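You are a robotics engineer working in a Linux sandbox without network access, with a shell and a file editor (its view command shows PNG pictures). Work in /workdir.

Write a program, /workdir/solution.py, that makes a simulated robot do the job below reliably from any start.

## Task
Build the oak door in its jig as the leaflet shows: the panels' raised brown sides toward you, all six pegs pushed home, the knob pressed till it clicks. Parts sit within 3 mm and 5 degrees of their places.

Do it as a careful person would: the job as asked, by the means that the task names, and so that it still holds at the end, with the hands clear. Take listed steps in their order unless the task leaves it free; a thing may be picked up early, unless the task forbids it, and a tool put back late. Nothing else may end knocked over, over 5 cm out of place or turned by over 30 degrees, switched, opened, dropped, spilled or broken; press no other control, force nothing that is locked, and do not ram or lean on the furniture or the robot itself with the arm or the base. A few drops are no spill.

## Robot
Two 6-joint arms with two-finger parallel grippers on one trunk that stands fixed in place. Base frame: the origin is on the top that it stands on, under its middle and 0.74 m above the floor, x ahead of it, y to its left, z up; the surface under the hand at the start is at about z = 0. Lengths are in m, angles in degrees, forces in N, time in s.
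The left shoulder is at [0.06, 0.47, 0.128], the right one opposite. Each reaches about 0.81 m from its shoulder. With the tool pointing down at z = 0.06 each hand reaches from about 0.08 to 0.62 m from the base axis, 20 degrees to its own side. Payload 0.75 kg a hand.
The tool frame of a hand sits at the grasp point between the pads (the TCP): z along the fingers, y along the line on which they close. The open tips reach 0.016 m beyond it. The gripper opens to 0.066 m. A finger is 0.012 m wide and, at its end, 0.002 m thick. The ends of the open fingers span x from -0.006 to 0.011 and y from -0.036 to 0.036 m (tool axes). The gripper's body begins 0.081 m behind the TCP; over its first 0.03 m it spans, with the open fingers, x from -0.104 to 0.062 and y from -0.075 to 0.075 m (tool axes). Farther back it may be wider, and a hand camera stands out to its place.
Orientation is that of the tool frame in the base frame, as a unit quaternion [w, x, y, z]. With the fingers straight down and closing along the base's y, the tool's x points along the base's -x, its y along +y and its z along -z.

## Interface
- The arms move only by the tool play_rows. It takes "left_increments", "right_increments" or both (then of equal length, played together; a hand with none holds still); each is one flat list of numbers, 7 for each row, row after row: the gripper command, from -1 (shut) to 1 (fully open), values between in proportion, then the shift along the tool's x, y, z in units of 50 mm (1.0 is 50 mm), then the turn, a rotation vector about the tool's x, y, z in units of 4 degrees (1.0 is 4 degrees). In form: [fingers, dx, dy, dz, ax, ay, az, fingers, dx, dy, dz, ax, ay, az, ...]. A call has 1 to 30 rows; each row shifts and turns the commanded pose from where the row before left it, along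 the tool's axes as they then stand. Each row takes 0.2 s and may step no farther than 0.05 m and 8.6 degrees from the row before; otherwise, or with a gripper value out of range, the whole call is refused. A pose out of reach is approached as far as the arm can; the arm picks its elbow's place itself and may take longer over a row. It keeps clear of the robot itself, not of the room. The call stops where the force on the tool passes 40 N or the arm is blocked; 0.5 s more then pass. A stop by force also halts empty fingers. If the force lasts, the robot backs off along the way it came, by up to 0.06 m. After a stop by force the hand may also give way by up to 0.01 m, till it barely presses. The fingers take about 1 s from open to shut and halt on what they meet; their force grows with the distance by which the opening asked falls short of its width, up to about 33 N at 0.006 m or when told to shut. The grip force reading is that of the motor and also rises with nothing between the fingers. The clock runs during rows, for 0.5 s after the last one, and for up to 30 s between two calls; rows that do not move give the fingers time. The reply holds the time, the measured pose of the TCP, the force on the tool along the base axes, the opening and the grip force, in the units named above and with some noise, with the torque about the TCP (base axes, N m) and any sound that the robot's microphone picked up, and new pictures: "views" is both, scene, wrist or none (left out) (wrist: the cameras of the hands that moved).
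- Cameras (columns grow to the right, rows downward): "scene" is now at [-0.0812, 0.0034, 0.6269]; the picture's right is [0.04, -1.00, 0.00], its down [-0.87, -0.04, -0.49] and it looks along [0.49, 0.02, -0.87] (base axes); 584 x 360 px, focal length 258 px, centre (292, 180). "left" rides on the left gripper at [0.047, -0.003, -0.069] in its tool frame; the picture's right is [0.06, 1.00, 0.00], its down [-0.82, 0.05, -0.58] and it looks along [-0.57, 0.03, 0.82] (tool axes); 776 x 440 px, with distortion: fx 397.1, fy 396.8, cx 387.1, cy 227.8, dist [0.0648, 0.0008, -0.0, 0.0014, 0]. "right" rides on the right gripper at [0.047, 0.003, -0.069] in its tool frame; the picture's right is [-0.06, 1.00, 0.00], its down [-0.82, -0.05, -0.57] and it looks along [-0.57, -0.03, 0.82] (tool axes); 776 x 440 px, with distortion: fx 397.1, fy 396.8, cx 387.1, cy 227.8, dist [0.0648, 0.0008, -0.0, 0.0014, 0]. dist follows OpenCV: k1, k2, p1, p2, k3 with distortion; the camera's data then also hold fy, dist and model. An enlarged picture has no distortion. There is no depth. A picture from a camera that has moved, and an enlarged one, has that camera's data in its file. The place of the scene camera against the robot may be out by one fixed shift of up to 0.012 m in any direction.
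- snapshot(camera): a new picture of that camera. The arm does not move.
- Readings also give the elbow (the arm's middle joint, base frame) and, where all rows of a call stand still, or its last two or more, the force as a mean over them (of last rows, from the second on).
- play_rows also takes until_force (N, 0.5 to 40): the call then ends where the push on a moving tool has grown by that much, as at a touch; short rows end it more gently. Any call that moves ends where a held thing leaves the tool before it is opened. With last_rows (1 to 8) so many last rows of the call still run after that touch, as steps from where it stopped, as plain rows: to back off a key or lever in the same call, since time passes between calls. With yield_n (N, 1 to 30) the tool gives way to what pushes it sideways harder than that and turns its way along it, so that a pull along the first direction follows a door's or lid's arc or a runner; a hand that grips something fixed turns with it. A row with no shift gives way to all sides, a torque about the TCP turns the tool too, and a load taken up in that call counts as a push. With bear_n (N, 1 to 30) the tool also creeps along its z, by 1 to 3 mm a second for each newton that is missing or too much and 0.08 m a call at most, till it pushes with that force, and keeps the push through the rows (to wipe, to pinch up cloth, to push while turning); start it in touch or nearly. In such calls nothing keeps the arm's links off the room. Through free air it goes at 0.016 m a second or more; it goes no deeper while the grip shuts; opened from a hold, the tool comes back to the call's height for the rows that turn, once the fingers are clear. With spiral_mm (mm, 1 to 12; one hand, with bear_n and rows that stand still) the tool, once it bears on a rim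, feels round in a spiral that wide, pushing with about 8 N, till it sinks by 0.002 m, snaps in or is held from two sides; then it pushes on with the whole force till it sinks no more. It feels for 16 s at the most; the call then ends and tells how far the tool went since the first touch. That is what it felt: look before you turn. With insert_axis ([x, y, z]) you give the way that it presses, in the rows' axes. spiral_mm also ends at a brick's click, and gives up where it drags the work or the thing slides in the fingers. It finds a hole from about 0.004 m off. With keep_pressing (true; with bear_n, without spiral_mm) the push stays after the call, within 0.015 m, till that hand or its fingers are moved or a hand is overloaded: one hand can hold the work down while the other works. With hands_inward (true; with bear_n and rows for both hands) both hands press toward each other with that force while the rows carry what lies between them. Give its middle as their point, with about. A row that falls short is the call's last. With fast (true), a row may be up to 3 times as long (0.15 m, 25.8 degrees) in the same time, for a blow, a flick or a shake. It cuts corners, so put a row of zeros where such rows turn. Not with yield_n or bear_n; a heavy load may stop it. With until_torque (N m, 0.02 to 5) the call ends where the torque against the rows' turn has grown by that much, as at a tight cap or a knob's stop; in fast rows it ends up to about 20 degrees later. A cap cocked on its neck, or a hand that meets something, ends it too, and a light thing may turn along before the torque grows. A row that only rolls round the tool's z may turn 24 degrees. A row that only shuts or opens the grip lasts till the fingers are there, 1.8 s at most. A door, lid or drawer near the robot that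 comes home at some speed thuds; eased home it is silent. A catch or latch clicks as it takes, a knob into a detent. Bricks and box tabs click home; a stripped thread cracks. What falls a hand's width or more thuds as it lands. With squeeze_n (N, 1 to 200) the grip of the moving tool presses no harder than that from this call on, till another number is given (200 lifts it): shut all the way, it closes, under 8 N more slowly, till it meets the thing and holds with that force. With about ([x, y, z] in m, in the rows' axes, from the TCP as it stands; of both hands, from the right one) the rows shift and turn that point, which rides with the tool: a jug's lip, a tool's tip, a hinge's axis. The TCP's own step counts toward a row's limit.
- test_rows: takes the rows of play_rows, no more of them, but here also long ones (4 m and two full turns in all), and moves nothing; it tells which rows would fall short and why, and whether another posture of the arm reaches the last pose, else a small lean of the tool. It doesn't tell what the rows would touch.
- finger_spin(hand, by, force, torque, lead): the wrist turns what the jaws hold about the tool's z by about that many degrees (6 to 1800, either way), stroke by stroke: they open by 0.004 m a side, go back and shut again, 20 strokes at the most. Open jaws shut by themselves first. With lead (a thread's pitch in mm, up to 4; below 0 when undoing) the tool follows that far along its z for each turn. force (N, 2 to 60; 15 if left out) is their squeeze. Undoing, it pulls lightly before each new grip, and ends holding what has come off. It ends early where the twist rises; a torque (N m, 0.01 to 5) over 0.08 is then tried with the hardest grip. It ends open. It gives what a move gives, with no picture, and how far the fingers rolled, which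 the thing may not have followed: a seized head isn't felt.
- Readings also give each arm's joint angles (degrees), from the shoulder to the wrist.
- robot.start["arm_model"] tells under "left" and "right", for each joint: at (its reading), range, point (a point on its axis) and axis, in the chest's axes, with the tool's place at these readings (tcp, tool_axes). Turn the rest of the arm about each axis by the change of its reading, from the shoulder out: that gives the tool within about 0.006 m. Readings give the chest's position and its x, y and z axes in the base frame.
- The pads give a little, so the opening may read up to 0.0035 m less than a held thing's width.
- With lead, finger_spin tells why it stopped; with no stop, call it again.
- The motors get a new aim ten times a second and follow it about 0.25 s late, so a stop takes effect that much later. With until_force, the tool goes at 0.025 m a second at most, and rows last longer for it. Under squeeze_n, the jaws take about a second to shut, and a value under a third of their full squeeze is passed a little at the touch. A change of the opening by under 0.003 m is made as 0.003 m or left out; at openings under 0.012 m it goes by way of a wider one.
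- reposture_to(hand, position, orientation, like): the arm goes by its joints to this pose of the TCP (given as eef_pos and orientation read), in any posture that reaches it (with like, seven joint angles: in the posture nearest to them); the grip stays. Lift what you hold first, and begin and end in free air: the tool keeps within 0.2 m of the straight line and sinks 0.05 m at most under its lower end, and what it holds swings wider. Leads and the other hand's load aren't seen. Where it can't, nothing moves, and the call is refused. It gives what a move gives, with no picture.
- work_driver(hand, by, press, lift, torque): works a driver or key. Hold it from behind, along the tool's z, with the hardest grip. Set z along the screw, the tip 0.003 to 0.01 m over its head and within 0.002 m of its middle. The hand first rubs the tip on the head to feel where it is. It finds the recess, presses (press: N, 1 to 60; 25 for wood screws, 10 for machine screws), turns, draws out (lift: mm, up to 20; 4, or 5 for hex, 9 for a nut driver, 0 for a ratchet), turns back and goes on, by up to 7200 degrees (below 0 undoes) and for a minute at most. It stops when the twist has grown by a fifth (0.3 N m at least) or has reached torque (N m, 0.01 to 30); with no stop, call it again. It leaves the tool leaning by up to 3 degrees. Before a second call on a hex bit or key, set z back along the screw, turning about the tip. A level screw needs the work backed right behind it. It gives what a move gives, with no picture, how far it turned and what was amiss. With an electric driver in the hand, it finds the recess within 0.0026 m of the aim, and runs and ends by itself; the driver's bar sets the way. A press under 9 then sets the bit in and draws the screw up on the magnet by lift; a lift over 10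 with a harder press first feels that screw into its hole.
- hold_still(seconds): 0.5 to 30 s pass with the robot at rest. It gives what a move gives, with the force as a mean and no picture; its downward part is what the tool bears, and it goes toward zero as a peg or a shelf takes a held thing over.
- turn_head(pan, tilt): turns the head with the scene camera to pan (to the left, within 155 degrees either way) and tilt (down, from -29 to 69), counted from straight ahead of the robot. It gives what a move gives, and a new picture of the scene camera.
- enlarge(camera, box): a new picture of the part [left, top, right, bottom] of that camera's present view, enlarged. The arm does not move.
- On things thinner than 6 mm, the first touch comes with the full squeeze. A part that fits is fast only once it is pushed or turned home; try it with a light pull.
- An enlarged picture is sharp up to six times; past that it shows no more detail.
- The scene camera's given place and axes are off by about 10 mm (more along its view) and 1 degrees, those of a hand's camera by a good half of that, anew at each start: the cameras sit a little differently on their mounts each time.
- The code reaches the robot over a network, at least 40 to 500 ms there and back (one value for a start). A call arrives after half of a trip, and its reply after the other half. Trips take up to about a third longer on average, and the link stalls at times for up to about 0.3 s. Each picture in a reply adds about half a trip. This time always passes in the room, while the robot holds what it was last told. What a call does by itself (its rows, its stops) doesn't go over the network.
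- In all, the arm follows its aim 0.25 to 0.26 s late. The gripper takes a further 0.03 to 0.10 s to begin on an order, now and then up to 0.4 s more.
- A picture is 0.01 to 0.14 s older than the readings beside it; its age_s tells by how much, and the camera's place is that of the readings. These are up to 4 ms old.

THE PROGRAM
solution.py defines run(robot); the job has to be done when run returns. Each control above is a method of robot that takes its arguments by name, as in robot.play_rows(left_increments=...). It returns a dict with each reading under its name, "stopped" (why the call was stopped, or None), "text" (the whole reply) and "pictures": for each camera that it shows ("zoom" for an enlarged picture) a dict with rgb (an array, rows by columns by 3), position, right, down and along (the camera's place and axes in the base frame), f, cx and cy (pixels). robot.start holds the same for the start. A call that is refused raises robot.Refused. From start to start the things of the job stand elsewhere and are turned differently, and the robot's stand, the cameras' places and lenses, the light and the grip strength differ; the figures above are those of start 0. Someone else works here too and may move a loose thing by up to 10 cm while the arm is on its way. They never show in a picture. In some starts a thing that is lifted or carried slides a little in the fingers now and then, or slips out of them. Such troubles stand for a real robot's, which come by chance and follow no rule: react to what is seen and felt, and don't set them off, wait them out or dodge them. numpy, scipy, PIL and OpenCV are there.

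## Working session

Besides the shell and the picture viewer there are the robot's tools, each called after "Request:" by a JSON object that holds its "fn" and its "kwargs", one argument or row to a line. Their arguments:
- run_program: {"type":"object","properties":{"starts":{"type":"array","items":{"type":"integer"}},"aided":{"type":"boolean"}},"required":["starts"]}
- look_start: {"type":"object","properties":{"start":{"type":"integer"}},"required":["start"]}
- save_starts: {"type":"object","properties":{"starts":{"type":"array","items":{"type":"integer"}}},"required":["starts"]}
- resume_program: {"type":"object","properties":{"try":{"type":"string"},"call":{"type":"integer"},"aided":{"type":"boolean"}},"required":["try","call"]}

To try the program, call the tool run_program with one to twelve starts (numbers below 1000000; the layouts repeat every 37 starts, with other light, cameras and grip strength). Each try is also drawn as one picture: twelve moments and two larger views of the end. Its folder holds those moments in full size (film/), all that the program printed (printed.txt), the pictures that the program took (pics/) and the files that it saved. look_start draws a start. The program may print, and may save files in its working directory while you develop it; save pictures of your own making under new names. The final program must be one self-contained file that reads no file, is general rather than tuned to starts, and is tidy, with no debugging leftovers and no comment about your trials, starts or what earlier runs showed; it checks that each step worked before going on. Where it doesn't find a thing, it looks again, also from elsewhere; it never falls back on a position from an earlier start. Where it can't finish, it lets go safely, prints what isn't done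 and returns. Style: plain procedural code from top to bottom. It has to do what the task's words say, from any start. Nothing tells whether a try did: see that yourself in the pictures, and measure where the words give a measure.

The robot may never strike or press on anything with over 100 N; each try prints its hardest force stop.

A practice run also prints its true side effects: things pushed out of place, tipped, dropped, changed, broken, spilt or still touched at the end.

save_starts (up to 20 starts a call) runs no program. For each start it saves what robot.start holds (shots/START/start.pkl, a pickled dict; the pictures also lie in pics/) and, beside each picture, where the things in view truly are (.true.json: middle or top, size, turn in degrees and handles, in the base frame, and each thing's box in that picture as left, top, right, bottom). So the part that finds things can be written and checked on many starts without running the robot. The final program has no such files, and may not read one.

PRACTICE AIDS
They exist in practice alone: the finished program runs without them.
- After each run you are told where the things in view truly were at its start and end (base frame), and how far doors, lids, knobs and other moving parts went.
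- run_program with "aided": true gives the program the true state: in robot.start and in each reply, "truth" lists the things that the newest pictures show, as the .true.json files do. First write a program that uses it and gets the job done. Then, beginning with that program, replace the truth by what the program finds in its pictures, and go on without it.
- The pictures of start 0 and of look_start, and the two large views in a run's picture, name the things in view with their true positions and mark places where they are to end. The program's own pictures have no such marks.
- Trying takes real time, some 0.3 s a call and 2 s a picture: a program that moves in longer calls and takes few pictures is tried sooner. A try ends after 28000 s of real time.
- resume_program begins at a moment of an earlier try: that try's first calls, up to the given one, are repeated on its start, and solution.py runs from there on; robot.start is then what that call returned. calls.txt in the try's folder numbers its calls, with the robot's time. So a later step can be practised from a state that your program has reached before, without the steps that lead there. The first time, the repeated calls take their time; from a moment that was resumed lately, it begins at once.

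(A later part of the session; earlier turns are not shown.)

```bash
cd /workdir; grep -e CRASH -e SETB -e PLAN -e HEARD -e POKE -e HOME -e "in hole" -e "feel 0" -e seated -e held -e STOP runs/022_start18/log.txt | grep -v -e "seated [rpk][al][ian]" | cut -c1-170
```

```text
2/894 PLAN peg 1 left hole False 4.0 grip 1 [-10 0 0] tool z [0.54 -0.01 -0.84]
17/930 SETBACK the peg 1 won't come out
20/939  seated knob stile True [-0.2 0.5 -0.3 0.3 -0.1 0.3]
26/939 PLAN peg 1 left hole False 3.77 grip 1 [-10 0 0] tool z [0.66 -0.01 -0.75]
40/977 SETBACK the peg 1 won't come out
43/986  seated knob stile True [-0.2 0.5 -0.3 0.3 -0.1 0.3]
49/986 PLAN peg 1 left hole False 3.66 grip 1 [-10 0 0] tool z [0.54 -0.01 -0.84]
81/1052  in hole [-0.1 0.1 0.3 -0.5 -0.5 0.1] lean [-0.4 0 -0 -0 0 0]
86/1058  seated peg 1 True [-0.6 -0.1 -0.9 -0 -0.8 -0]
86/1058 HOME peg 1 False [('stile', [0.3, -0.019, 0.035]), ('t peg', [0.293, -0.02, 0.04])]
88/1069 POKE peg 1 left [0.85 0 -0.53] 2
108/1105  seated peg 1 True [0.3 0.2 -1 0 0.2 0.2]
108/1105 HOME peg 1 True [('stile', [0.3, -0.019, 0.035]), ('t peg', [0.293, -0.019, 0.04])]
111/1122 PLAN peg 2 left hole False 3.08 grip 1 [-10 0 0] tool z [0.29 -0 -0.96]
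140/1180  in hole [-6.2 -0.6 0.7 -0.5 -2.4 0.7] lean [9.6 -0 0 -0 2.6 -0.4]
145/1187  seated peg 2 True [-5.1 -0.3 -1 -0.6 -0.3 1]
145/1187 HOME peg 2 False [('t peg', [0.288, 0.138, 0.198])]
147/1197 POKE peg 2 left [0.99 0 -0.14] 0
171/1242  seated peg 2 True [0.1 0.1 -1.7 -0.6 -0.1 0.6]
171/1242 HOME peg 2 True [('t peg', [0.293, 0.138, 0.199])]
173/1253 PLAN peg 3 left hole False 4.32 grip 1 [-10 0 0] tool z [0.75 -0.01 -0.66]
202/1309  in hole [0.2 -0.2 -1.3 -0.7 0.2 -0.3] lean [0.2 0.2 -0 -0 0 -0.1]
207/1316  seated peg 3 True [-0.3 0.7 -1 -0 -0.3 0.1]
207/1316 HOME peg 3 True [('t peg', [0.294, 0.138, 0.04])]
209/1327 PLAN peg 4 left hole False 3.59 grip 1 [-10 0 0] tool z [0.75 -0.47 -0.46]
236/1384  in hole [-13.3 0.6 -0.1 -0.2 0.4 -1.4] lean [-0.6 0.2 0.3 -0 0.9 -0.3]
237/1388  feel 0 [16 -2.5 -3.2 0.2 -0 -0.3]
245/1405  in hole [-10 1.2 0.7 -0 0.3 -1.9] lean [0.6 -0 0.1 0 0.6 0.2]
250/1411  seated peg 4 False [-10.2 1.5 -1.1 0.3 0.8 -1.6]
250/1411 HOME peg 4 False [('t peg', [0.283, -0.176, 0.039])]
252/1424 SETBACK the peg 4 has moved
253/1424  seated peg 1 True [-1.5 0.2 -0.2 -0 -0 -0.1]
254/1424  seated peg 2 True [-1.6 -1.3 -0.7 -0 -0.1 0.6]
255/1424  seated peg 3 True [-2.8 0.3 -0.1 0 0 -0.2]
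260/1438  seated peg 3 True [-2.3 0.5 -0.7 -0 -0.2 -0.3]
273/1470 POKE peg 4 right [0.94 -0.17 -0.3] 0
276/1477 held back [92.37 26.53 125.36 -70.28 80.89 121.95] [120.26 78.64 30.68 -113.43 -34.71 138.76]
277/1478 SETBACK the right arm was held back
280/1483  seated peg 1 True [-1.5 0.2 -0.2 -0 -0 -0.1]
281/1483  seated peg 2 True [-1.6 -1.3 -0.7 -0 -0.1 0.6]
282/1483  seated peg 3 True [-2.8 0.3 -0.1 0 0 -0.2]
286/1496  seated peg 3 True [-2.6 0.4 -0.5 -0 -0.2 -0.2]
294/1506 POKE peg 3 left [0.94 0 -0.34] 0
314/1547  seated peg 3 True [-0.4 0.7 -0.9 -0 -0.9 -0.2]
314/1547 HOME peg 3 True [('t peg', [0.294, 0.138, 0.04])]
316/1559 POKE peg 4 right [0.94 -0.17 -0.3] 1
336/1596  seated peg 4 True [-6.5 1.1 -1 0 -3 -2.2]
336/1596 HOME peg 4 False [('t peg', [0.287, -0.176, 0.04])]
338/1609 POKE peg 4 right [0.94 -0.17 -0.3] 2
360/1650  seated peg 4 True [-0.2 -0.1 -0.6 -0 -2.6 -0.6]
360/1650 HOME peg 4 True [('t peg', [0.294, -0.177, 0.04])]
362/1662 PLAN peg 5 left hole False 2.77 grip 1 [-10 0 0] tool z [0.29 -0.25 -0.92]
388/1710  in hole [-24 1.7 1.4 -0.2 -1.4 -0] lean [4.1 -0 0.2 0 1.7 0.2]
389/1715  feel 0 [30.4 0.3 1.6 0.7 0.1 0.1]
395/1721  in hole [-11 2 0.6 -0.1 -0.4 -0.2] lean [0 -0 0.1 0 0.4 0.1]
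397/1726    HEARD heard: thud
400/1728  seated peg 5 False [-11.6 1.3 -0 -0.1 -0.1 -0.1]
400/1728 HOME peg 5 False [('stile', [0.299, -0.019, 0.205])]
402/1738 SETBACK the peg 5 has moved
403/1738  seated peg 1 True [-1.8 0.1 -0.2 -0 -0 -0]
404/1738  seated peg 2 True [-1.6 -0.8 -0.5 -0 -0.1 0.4]
405/1738  seated peg 3 True [-1.7 0.2 -0.1 -0 -0 -0.2]
406/1738  seated peg 4 True [-1.6 0.3 -0.3 -0 -0.1 -0.1]
430/1815 PLAN peg 5 right hole False 2.78 grip 1 [-10 0 0] tool z [0.16 0.49 -0.86]
462/1874  in hole [-4.1 0.4 -0.1 0.4 -2.6 -0.3] lean [9.9 0.6 1.5 -0.2 2.8 0.3]
467/1881  seated peg 5 True [-2.8 0.9 -0.9 -0 -0.3 -0.6]
467/1881 HOME peg 5 False [('t peg', [0.291, -0.176, 0.199])]
469/1892 POKE peg 5 right [0.99 0 -0.14] 0
491/1934  seated peg 5 True [0.3 -0.2 -1.6 -0 -0.3 -0.4]
491/1934 HOME peg 5 True [('t peg', [0.293, -0.176, 0.199])]
493/1946 PLAN peg 6 left hole False 2.31 grip 1 [-10 0 0] tool z [0.29 -0.25 -0.92]
521/2000  in hole [-11 1.5 -0.6 -0 -0.5 -0.3] lean [-0.7 -0 -0.1 -0 -0.3 0.2]
523/2004    HEARD heard: thud
526/2006  seated peg 6 False [-11.7 0.3 -1.4 0 -0.8 -0.6]
526/2006 HOME peg 6 False [('stile', [0.299, -0.019, 0.205])]
528/2016 SETBACK the peg 6 has moved
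529/2016  seated peg 1 True [-1.8 0 -0.2 -0 -0 -0]
530/2016  seated peg 2 True [-1.6 -0.6 -0.5 -0 -0 0.4]
531/2016  seated peg 3 True [-1.8 0.3 -0.1 -0 -0 -0.2]
532/2016  seated peg 4 True [-1.7 0.3 -0.3 -0 -0.1 -0.1]
533/2016  seated peg 5 True [-1.2 0.3 -0.4 0 0 -0.3]
573/2171 PLAN peg 6 right hole False 2.75 grip 1 [-10 0 0] tool z [0.29 0.24 -0.92]
605/2232  in hole [0 0.3 0 0.4 -2.9 0.4] lean [9.2 -0 1 -0 2.4 -0]
610/2239  seated peg 6 True [-0.2 0.7 -0.9 -0 -0.4 -0.1]
610/2239 HOME peg 6 True [('stile', [0.3, -0.019, 0.205]), ('t peg', [0.293, -0.018, 0.199])]
612/2249 PLAN knob left table False 2.5 grip 1 [-17.8 0 0] tool z [0.01 -0.16 -0.99]
632/2307 PLAN knob right hole False 3.25 grip 1 [-17.8 0 0] tool z [0.16 -0 -0.99]
647/2338 SETBACK the knob won't come out
650/2348  seated peg 1 True [-1.8 0 -0.2 -0 -0 -0]
651/2348  seated peg 2 True [-1.5 -0.5 -0.4 0 -0 0.3]
652/2348  seated peg 3 True [-1.8 0.2 -0.1 -0 -0 -0.1]
653/2348  seated peg 4 True [-1.7 0.3 -0.3 -0 -0.1 -0.1]
654/2348  seated peg 5 True [-1.1 0.3 -0.4 0 0 -0.3]
655/2348  seated peg 6 True [-0.9 0.7 -0.3 0 0.2 -0.3]
661/2348 PLAN knob right hole False 3.25 grip 1 [-17.8 0 0] tool z [0.02 -0 -1]
690/2407  in hole [-1.4 1 2.1 -0.3 -2.4 0.1] lean [10.4 -0 0.5 -0 2 0]
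698/2418    HEARD heard: snap
704/2427  seated knob True [-0.1 -0.1 0.3 0 0.3 -0.5]
704/2427 HOME knob True [(' knob', [0.283, -0.099, 0.207])]
707/2436  seated peg 1 True [-1.9 0 -0.2 -0 -0 -0]
708/2436  seated peg 2 True [-2.4 0.2 -0.2 0 0.1 -0.1]
709/2436  seated peg 3 True [-1.8 0.2 -0.1 0 -0 -0.2]
710/2436  seated peg 4 True [-1.7 0.3 -0.3 -0 -0.1 -0.1]
711/2436  seated peg 5 True [-2.6 0.9 -0.6 -0 -0.2 -0.5]
715/2453  seated peg 5 True [-2.6 0.8 -0.6 -0 -0.3 -0.6]
717/2460  seated peg 6 True [-1.8 1.1 -0.3 0 0 -0.5]
718/2460  seated knob True [-0.3 -0.1 0.2 0 1.1 -0.3]
718/2460 POKE peg 5 right [0.99 0 -0.14] 1
741/2505  seated peg 5 True [0.1 0.1 -1.5 -0 -0.4 -0.3]
741/2505 HOME peg 5 True [('t peg', [0.293, -0.176, 0.199])]
744/2517  seated peg 1 True [-1.9 0 -0.2 -0 -0 -0]
745/2517  seated peg 2 True [-2.5 0.2 -0.2 0 0.1 -0.1]
746/2517  seated peg 3 True [-2 0.2 0.1 0 0.1 -0.2]
747/2517  seated peg 4 True [-1.7 0.3 -0.3 -0 -0.1 -0.1]
748/2517  seated peg 5 True [-0.8 0.5 -0.4 -0 -0 -0.4]
749/2517  seated peg 6 True [-1.9 1.2 -0.3 0 0 -0.5]
750/2517  seated knob True [-0.8 0.1 0.8 0 1.3 -0.3]
```

```bash
cd /workdir; ls; wc -l src/*.py; ls runs | tail -30
```

```text
build.py
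dev
lib.py
old
pics
py
runs
shots
solution.py
src
start0
tab.py
v
    74 src/a_geom.py
   108 src/b_kin.py
    74 src/c_shapes.py
   102 src/d_kit.py
   244 src/e_fit.py
    86 src/f_body.py
   124 src/g_plan.py
   278 src/h_move.py
   204 src/i_see.py
   118 src/j_survey.py
   267 src/k_seek.py
   290 src/l_grip.py
   238 src/m_take.py
   203 src/n_seat.py
   158 src/o_door.py
    87 src/z_main.py
  2655 total
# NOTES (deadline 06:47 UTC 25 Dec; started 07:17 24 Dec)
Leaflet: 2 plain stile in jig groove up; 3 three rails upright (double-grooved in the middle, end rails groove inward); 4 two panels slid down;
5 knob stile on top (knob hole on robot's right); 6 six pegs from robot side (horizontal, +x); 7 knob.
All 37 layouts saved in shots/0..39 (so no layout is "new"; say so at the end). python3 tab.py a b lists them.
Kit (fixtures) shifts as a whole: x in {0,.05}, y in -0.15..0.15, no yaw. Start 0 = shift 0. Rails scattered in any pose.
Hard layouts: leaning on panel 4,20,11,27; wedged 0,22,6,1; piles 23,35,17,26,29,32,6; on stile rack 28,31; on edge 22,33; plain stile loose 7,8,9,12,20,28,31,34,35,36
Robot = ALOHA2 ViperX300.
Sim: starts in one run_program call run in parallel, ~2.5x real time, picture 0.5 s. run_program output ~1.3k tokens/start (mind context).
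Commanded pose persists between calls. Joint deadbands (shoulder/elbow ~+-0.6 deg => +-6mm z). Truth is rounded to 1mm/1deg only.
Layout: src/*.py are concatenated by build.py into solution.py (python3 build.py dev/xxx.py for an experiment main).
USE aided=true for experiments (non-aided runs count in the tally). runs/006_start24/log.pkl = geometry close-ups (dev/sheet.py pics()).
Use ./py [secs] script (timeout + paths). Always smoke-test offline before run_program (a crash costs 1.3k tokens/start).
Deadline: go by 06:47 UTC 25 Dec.
009_start18
009_start24
010_start18
010_start24
011_start17
011_start22
011_start28
011_start4
012_start14
012_start16
012_start18
012_start24
013_start24
014_start14
014_start16
014_start18
014_start24
015_start24
016_start14
016_start16
016_start18
016_start19
016_start24
016_start3
017_start24
018_start14
019_start14
020_start24
021_start18
022_start18
```

```bash
cd /workdir; cat src/n_seat.py src/o_door.py src/z_main.py
```

```text
# ---------------------------------------------------------------- putting a part into its seat

def nose_of(part, P, axis):
    """The middle of the part's leading end."""
    return P[:3, 3] + axis * (part.skin @ P[:3, :3].T @ axis).max()


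def way_left(part, seat, P):
    return float((P[:3, 3] - place(part)[:3, 3]) @ seat.axis)


def most_left(part, seat, P):
    """The way that the part's farthest point has left to go."""
    return float(((apply(P, part.skin) - apply(place(part), part.skin)) @ seat.axis).max())


def seat_weights(part, seat):
    return miss_weights({"stile": 0.12, "panel": 0.06}.get(part.kind, 0.04), seat.axis)


def line_up(cell, arm, seat, P, left):
    """Bring the load onto the line into its seat, that far from home."""
    part, start = arm.load, shifted(P, -seat.axis * left)
    nose, farther = nose_of(part, start, seat.axis), way_left(part, seat, P) - left
    via = tool_for(arm, shifted(start, -seat.axis * (farther - 0.003))) if farther > 0.006 else None
    slide(cell, arm, tool_for(arm, start), 0.008, via is not None, via)
    sight_load(cell, arm, seat.mates, 1.0, 2.0, nose)
    if left > seat.depth:
        home_in(cell, arm, tool_for(arm, start), nose, seat_weights(part, seat), 0.8 * MM, 3)
    log(" lined up", mm(gap(start, place(arm.load))))


def sink(cell, arm, seat, P):
    """Step the load toward home till it is there, or two steps in a row hardly gain."""
    part, boost = arm.load, None
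    for _ in range(40):
        left = way_left(part, seat, P)
        step = min(0.004 if seat.depth - left < 0.012 else 0.011 if part.kind == "panel" else 0.006, left + 0.002)
        aim = shifted(P, seat.axis * (step - left))
        q = step_toward(arm, tool_for(arm, aim), nose_of(part, aim, seat.axis), seat_weights(part, seat))
        short = follow(cell, arm, [q], 0.006, False, 0.0 if boost is None else boost)
        check_hold(arm)
        gain = left - way_left(part, seat, P)
        log(" sink", (left - gain) / MM, mm(gap(P, place(part))), "F", arm.force)
        if left - gain < 0.5 * MM or (gain < 0.3 * step and (boost is not None or left - gain < 2.5 * MM)):
            break
        boost = np.clip(short, -0.7 * DEG, 0.7 * DEG) if gain < 0.3 * step else None
    relax(cell, arm)


def seated_fit(cell, part, views):
    """Look how a part that is let go lies in its seat. Gives the way that it has left to go, or None."""
    seat, P = part.seat, part.home
    along, step = np.abs(seat.axis @ P[:3, :3]) > 0.9, gap(P, place(part))
    starts = [nudged(P, step * k) for k in np.linspace(0, 1, int(np.clip(most_left(part, seat, P) / 0.004 + 1.3, 1, 5)))]
    starts += [shifted(P, -seat.axis * left * MM) for left in (4, 8, 12, 16) if is_round(part)]
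    seen = best_fit(cell, part, views, starts, slack(np.where(along, 2.5, 0.8), 1.2))
    snap(views, cell)
    log(" seated", part.name, seen, mm(gap(P, place(part))))
    return most_left(part, seat, P) if seen else None


def seat_views(cell, arm, part):
    return [look(cell, arm), head_look(cell, part.home[:3, 3], head_zoom(part))]


def ease_home(cell, arm, seat, P):
    """Lower a part that slides home; where it binds, loosen the fingers so that its own weight sets it right."""
    part, g = arm.load, arm.hold
    left = hover = seat.depth + (4 if part.kind == "panel" else 2.5) * MM
    asides = iter((0, 0, 2, -2, 0, 4, -4, 0))
    for attempt in range(8):
        if left == hover:
            aim = shifted(P, P[:3, 0] * next(asides) * MM)
        line_up(cell, arm, seat, aim, left)
        sink(cell, arm, seat, aim)
        sight_load(cell, arm, seat.mates, 1.5, 3.0)
        left = most_left(part, seat, P)
        off = norm(np.cross(nose_of(part, place(part), seat.axis) - nose_of(part, P, seat.axis), seat.axis))
        log(" stopped", left / MM, off / MM)
        if left < seat.caught and off < 5 * MM:
            set_fingers(cell, arm, g.width + 0.003)
            unload(arm, False)
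            left = seated_fit(cell, part, seat_views(cell, arm, part))
            if left is None or left < 2 * MM:
                return
            shut_on(cell, arm, part, g)
        left = hover if left > seat.depth - 0.012 or attempt % 3 == 2 else left + 0.006
    raise Setback("the %s won't go home" % part.name)


def left_in_hole(cell, arm, seat, P):
    """The way that a peg or the knob in the hand has left into its hole, and how far the door leans under it."""
    stile, views = seat.mates[0], [wrist_view(cell, arm)]
    upright, foot = place(stile), apply(door_axes(cell), 0.015 * EZ)
    starts = [turned_about(upright, foot, EY * lean / 0.155) for lean in np.arange(0.75 * seat.play, -MM, -0.0045)]
    put(stile, starts[0])
    best_fit(cell, stile, views, starts, slack((2.5, 0.5, 0.3), (0.1, 1.0, 0.8)))
    locate(cell, arm.load, views, hold_slack(arm, 1.5, 3), hold_slack(arm, 5, 10))
    snap(views, cell)
    leaning = place(stile) @ inv(upright) @ P
    put(stile, upright)
    log(" in hole", mm(gap(leaning, place(arm.load))), "lean", mm(gap(P, leaning)))
    return way_left(arm.load, seat, leaning), gap(P, leaning)[:3] @ seat.axis


def feed_load(cell, arm, seat, P, most, feel=False):
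    """Feed the load toward P with up to that force, and the door with it as far as it leans."""
    goal = shifted(P, seat.axis * (seat.play + 2 * MM))
    aim = cell, arm, tool_for(arm, goal), nose_of(arm.load, goal, seat.axis), seat.axis
    if feel:
        feel_round(*aim)
    feed(*aim, most)
    check_hold(arm)


def start_in_hole(cell, arm, seat, P):
    """Feed a peg or the knob into its hole, feeling round for it if need be, and let the door come upright again."""
    part = arm.load
    for up, aside in ((0, 0), (0, 0), (1, 0), (-1, 0), (0, 1), (0, -1)):
        aim = shifted(P, (0, aside * 2 * MM, up * 2 * MM + 0.08 * seat.play))
        line_up(cell, arm, seat, aim, seat.depth + 2.5 * MM)
        for feel in (False, True):
            feed_load(cell, arm, seat, aim, 6 if feel else 3, feel)
            left, lean = left_in_hole(cell, arm, seat, P)
            if left < seat.caught:
                if part is cell.knob and not cell.clicks:
                    feed_load(cell, arm, seat, aim, 24)
                slide(cell, arm, shifted(place(arm.tool), -seat.axis * lean), 0.003, free=False)
                return
    raise Setback("the %s won't go into its hole" % part.name)


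def check_home(cell, arm, part):
    """Look whether a part that is let go is home. The knob is when it has clicked."""
    left = seated_fit(cell, part, seat_views(cell, arm, part))
    near = left is not None and left < (1.5 if is_round(part) else 2.5) * MM
    part.done = part.steady = cell.clicks > 0 if part is cell.knob else near
    part.lost = left is None and not part.done


def enter_seat(cell, arm, seat, P):
    """Take the load to its seat, put it in and let go; failing that, draw it out again."""
    part = arm.load
    part.seat, part.home, part.pokes, cell.clicks = seat, P, 0, 0
    carry_to(cell, arm, shifted(P, -seat.axis * seat.clear), seat.mates)
    try:
        (start_in_hole if is_round(part) else ease_home)(cell, arm, seat, P)
    except Setback:
        check_hold(arm)
        if not (part is cell.knob and cell.clicks):
            if arm.load:
                slide(cell, arm, shifted(place(arm.tool), -seat.axis * (seat.clear - way_left(part, seat, P))), 0.008, free=False)
            raise
    let_go(cell, arm, part)
    check_home(cell, arm, part)
    if not (part.done or is_round(part)):
        raise Setback("the %s is not home" % part.name)


def caught_in_hole(cell, part):
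    if not is_round(part) or part.home is None or holder_of(cell, part):
        return False
    off = gap(place(part), part.home)[:3]
    return norm(np.cross(off, part.seat.axis)) < 5 * MM and off @ part.seat.axis < part.seat.caught + 4 * MM


def press_home(cell, part, poke):
    """Push a peg or the knob home with the shut fingertips, harder at each try."""
    arm, seat = poke.arm, part.seat
    before, beyond = -seat.axis * (max(0.0, way_left(part, seat, part.home)) + 0.008), seat.axis * (seat.play + 3 * MM)
    part.pokes += 1
    set_fingers(cell, arm, 0)
    travel_to(cell, arm, posture(arm.build, shifted(poke.pose, -0.025 * seat.axis)))
    look(cell, arm)
    slide(cell, arm, shifted(poke.pose, before), 0.006)
    home_in(cell, arm, shifted(poke.pose, before), poke.point + before, miss_weights(0.02, seat.axis), 1.2 * MM, 3)
    feed(cell, arm, shifted(poke.pose, beyond), poke.point + beyond, seat.axis, (24 if part is cell.knob else 6) + 6 * part.pokes)
    slide(cell, arm, shifted(poke.pose, -0.025 * seat.axis), 0.004, free=False)
    set_fingers(cell, arm, 0.02)
    check_home(cell, arm, part)


def seat_part(cell, part, seats):
    for _ in range(8):
        park_free_arms(cell)
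        if part.lost:
            raise Setback("the %s has moved" % part.name)
        poke = best_poke(cell, part) if caught_in_hole(cell, part) and part.pokes < 3 else None
        plan = None if poke else best_plan(cell, part, seats)
        if poke:
            press_home(cell, part, poke)
        elif plan:
            arm = carry_out(cell, part, plan)
            if arm:
                enter_seat(cell, arm, plan.put.seat, plan.put.pose)
        elif not draw_forward(cell, part):
            break
        if part.done:
            return
    raise Setback("no hand can bring the %s to its place" % part.name)


# ---------------------------------------------------------------- the door

def lower_pose(cell):
    """Where the plain stile is, or is to be."""
    return place(cell.lower) if cell.lower.done else place(cell.jig) @ pose((0, 0, 0.0345))


def door_axes(cell):
    """The plain stile's middle with the jig's axes."""
    return pose(lower_pose(cell)[:3, 3], place(cell.jig)[:3, :3])


def free_seats(parts, seats):
    return [seat for seat in seats if not any(p.done and norm(place(p)[:3, 3] - seat.poses[0][:3, 3]) < 0.02 for p in parts)]


def seats_for(cell, part):
    """The seats that are open to the part."""
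    D = door_axes(cell)
    if part is cell.lower:
        return [seat_of("jig", [D, D @ HALF_TURNS[2]], -EZ, (44, 32, 24))]
    if part.kind == "rail":
        seats = [seat_of("mortise", [D @ pose((0, end * RAIL_PITCH, 0.085)) @ S for S in [np.eye(4)] + HALF_TURNS
                                     if end == 0 or S[1, 1] * part.grooves[0] == -end], -EZ, (40, 28, 21.5), mates=[cell.lower])
                 for end in ((0,) if len(part.grooves) == 2 else (-1, 1))]
        return free_seats(cell.rails, seats)
    if part.kind == "panel":
        seats = [seat_of("bay", [D @ pose((0, y, 0.085))], -EZ, (175, 133, 30), mates=cell.rails) for y in BAYS[::-1]]
        return free_seats(cell.panels, seats)[:1]
    if part is cell.upper:
        return [seat_of("top", [D @ pose((0, 0, 0.17))], -EZ, (40, 28, 21.5), mates=cell.rails + cell.panels)]
    U = pose(place(cell.upper)[:3, 3], D[:3, :3])
    if part.kind == "peg":
        seats = [seat_of("hole", [T @ pose((-0.0095, end * RAIL_PITCH, z))], EX, (36, 24, 12), worth, [stile] + cell.rails, play)
                 for T, z, stile, worth, play in ((D, 0.0055, cell.lower, 1.2, 0.002), (U, -0.0055, cell.upper, 0.0, 0.012))
                 for end in (-1, 0, 1)]
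        return free_seats(cell.pegs, seats)
    return [seat_of("hole", [U @ pose((-0.0095, -0.08, 0.0025))], EX, (23, 11, 4), 0.0, [cell.upper] + cell.rails, 0.012)]


def lies_on(upper, lower):
    """Whether lifting the lower part would meet the upper one."""
    boxes, points = boxes_of([upper]), apply(place(lower), surface_points(lower.shape, 0.004))
    boxes.middles[0, 2] = -2
    return min(box_gaps(boxes, points + h * EZ, 0.02).min() for h in (0.006, 0.012, 0.02, 0.03)) < -1.5 * MM


def clear_the_way(cell):
    """Lay aside, topmost first, each rail that is in the way or would be out of reach once the others stand."""
    D = door_axes(cell)
    ghosts = [thing("", PLAIN_STILE, D)] + [thing("", RAILS[()], D @ pose((0, end * RAIL_PITCH, 0.085))) for end in (-1, 0, 1)]
    settled = []
    for _ in range(9):
        loose = [r for r in cell.rails if not r.done and all(r is not s for s in settled)]
        if not loose:
            return
        park_free_arms(cell)
        loose.sort(key=lambda r: (r is not cell.arms["left"].load and r is not cell.arms["right"].load,
                                  any(lies_on(other, r) for other in loose if other is not r), -place(r)[2, 3]))
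        for rail in loose:
            seats = seats_for(cell, rail)
            aside = place(rail)[2, 3] > 0.0125 or (not cell.lower.done and lies_on(rail, cell.lower))
            cell.ghosts = ghosts
            plan = None if aside else best_plan(cell, rail, seats)
            if plan and plan.put.seat.name != "table":
                settled.append(rail)
                break
            cell.ghosts = []
            takes = direct_plans(cell, rail, [])[0]
            cell.ghosts = ghosts
            plan = table_plan(cell, rail, takes, direct_plans(cell, rail, seats)[1])
            cell.ghosts = []
            if plan:
                carry_out(cell, rail, plan)
                if rail.lost:
                    raise Setback("the %s has moved" % rail.name)
                break
        cell.ghosts = []


def steps_of(cell):
    return [[cell.lower], cell.rails, cell.panels, [cell.upper], cell.pegs, [cell.knob]]


def next_part(cell):
    held = [arm.load for arm in cell.arms.values() if arm.load]
    for group in steps_of(cell):
        waiting = [part for part in group if not part.done]
        if waiting:
            return next((part for part in waiting if any(part is h for h in held)), waiting[0])
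    return None


def built_in(cell, part):
    """Whether a later part holds this one in its seat."""
    later = {"rail": [cell.upper], "panel": [cell.upper], "stile": cell.rails if part is cell.lower else cell.pegs}
    return any(p.done for p in later.get(part.kind, []))


def check_seats(cell):
    """Look whether the seated parts that could come out are still home, from the head and if need be from close by."""
    for part in [p for p in cell.parts if p.done and not built_in(cell, p)]:
        before, views = place(part), [head_look(cell, part.home[:3, 3], head_zoom(part))]
        left = seated_fit(cell, part, views)
        put(part, before)
        if left is None or left > 2.5 * MM:
            part.steady = False
            left = seated_fit(cell, part, [frozen(views[0])] + look_round(cell, apply(before, part.skin), [], 2))
            part.done = part.steady = left is not None and left < 2.5 * MM
            part.lost, part.rest = left is None, before
            park_free_arms(cell)


def check_loose(cell, views):
    """Look whether the parts that wait their turn are still where they were."""
    for part in [p for p in cell.parts if not (p.done or p.lost or is_round(p) or holder_of(cell, p))]:
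        before, chosen = place(part), best_views(part, scene_of(cell), views, 2)
        if chosen and (not refit(cell, part, chosen, 1.5, 1.5) or apart(part, before, place(part)) > 0.005):
            part.lost, part.rest = True, place(part)
        put(part, before)


def find_lost(cell, views, nearby):
    """Find each part whose place isn't known; nearby tells by their names where they were last."""
    lost = [part for part in cell.parts if part.lost]
    for part in lost:
        put(part, NOWHERE)
    for part in lost:
        guesses = [T for T in (part.rest, part.home) if T is not None and T[2, 3] > 0]
        part.lost = not find_loose(cell, part, views, nearby.get(part.name), guesses)
        part.grooves, cell.cleared = (), False
    if any(part.lost for part in lost):
        raise Setback("the %s is nowhere to be seen" % next(part.name for part in lost if part.lost))
    rails = [rail for rail in cell.rails if not rail.grooves]
    if rails:
        read_grooves(cell, rails, views)


def recover(cell):
    """After a setback: free the hands of what they don't hold, and find again whatever has moved."""
    for arm in cell.arms.values():
        if arm.load:
            set_fingers(cell, arm, 0)
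            if not holds(arm):
                unload(arm, True)
        if arm.load is None and arm.opening < 0.01:
            set_fingers(cell, arm, 0.025)
    nearby = {part.name: place(part)[:3, 3] for part in cell.parts if place(part)[2, 3] > -0.5}
    for part in cell.parts:
        if part.lost:
            put(part, NOWHERE)
    park_free_arms(cell)
    check_seats(cell)
    views = [frozen(v) for v in table_views(cell)]
    check_loose(cell, views)
    find_lost(cell, views, nearby)


# ---------------------------------------------------------------- the job

def survey(cell):
    """Find the kit, learn the arms' errors on it, and find the parts."""
    for arm in cell.arms.values():
        draw_back(cell, arm)
    for pan, tilt in ((0, 56), (0, 50), (0, 62), (12, 56), (-12, 56)):
        cell.head = node(camera_pose(cell.robot.turn_head(pan=pan, tilt=tilt)["pictures"]["scene"]))
        overview = head_view(cell)
        found, views = find_kit(cell, overview)
        if found:
            break
    else:
        raise Setback("the jig is nowhere to be seen")
    find_leaflet(cell, overview, views)
    fill_racks(cell)
    log("kit", cell.kit.local[:3, 3] / MM, "leaflet", cell.leaflet.local[:3, 3] / MM)
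    views = [frozen(v) for v in views]
    for arm in cell.arms.values():
        views += calibrate(cell, arm)
        park(cell, arm)
    for part in cell.parts:
        chosen = best_views(part, scene_of(cell), views, 5)
        seen = chosen and refit(cell, part, chosen, 6 if part.kind == "stile" else 1.5, 1)
        part.lost = part.kind == "stile" and not seen
    for k in range(3):
        cell.rails.append(new_part(cell, "rail", "rail %d" % (k + 1), RAILS[()], 0.07, NOWHERE))
        cell.rails[-1].lost = True
    find_lost(cell, views, {})


def build_door(cell):
    """Seat the parts in their order. After a setback, look what has happened and go on from there."""
    setbacks, checked = 0, False
    while setbacks < 7 and not (checked and next_part(cell) is None):
        try:
            if setbacks or any(part.lost for part in cell.parts):
                recover(cell)
            part, checked = next_part(cell), False
            if part is None:
                park_free_arms(cell)
                check_seats(cell)
                checked = True
                continue
            if not cell.cleared and (part is cell.lower or part.kind == "rail"):
                clear_the_way(cell)
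                cell.cleared = True
            seat_part(cell, part, seats_for(cell, part))
            setbacks = 0
            for arm in cell.arms.values():
                arm.barred.clear()
        except Setback as setback:
            log("SETBACK", setback)
            print("Setback:", setback)
            setbacks += 1


def empty_hand(cell, arm):
    """Lay down what the hand still holds, and draw the arm back."""
    if arm.load:
        part = arm.load
        plan = table_plan(cell, part, *direct_plans(cell, part, []))
        if plan:
            lay_down(cell, arm, plan.put.pose)
        else:
            lowest = apply(place(part), part.skin)[:, 2].min()
            slide(cell, arm, shifted(place(arm.tool), -lowest * EZ), 0.006, free=False)
            let_go(cell, arm, part)
    park(cell, arm)


def run(robot):
    cell = new_cell(robot)
    try:
        survey(cell)
        build_door(cell)
    except Setback as setback:
        print("Setback:", setback)
    for arm in cell.arms.values():
        try:
            empty_hand(cell, arm)
        except Setback as setback:
            print("Setback:", setback)
    undone = [part.name for part in cell.parts if not part.done] if cell.parts else ["the whole door"]
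    print("Not done: " + ", ".join(undone) if undone else "The door is built.")
```

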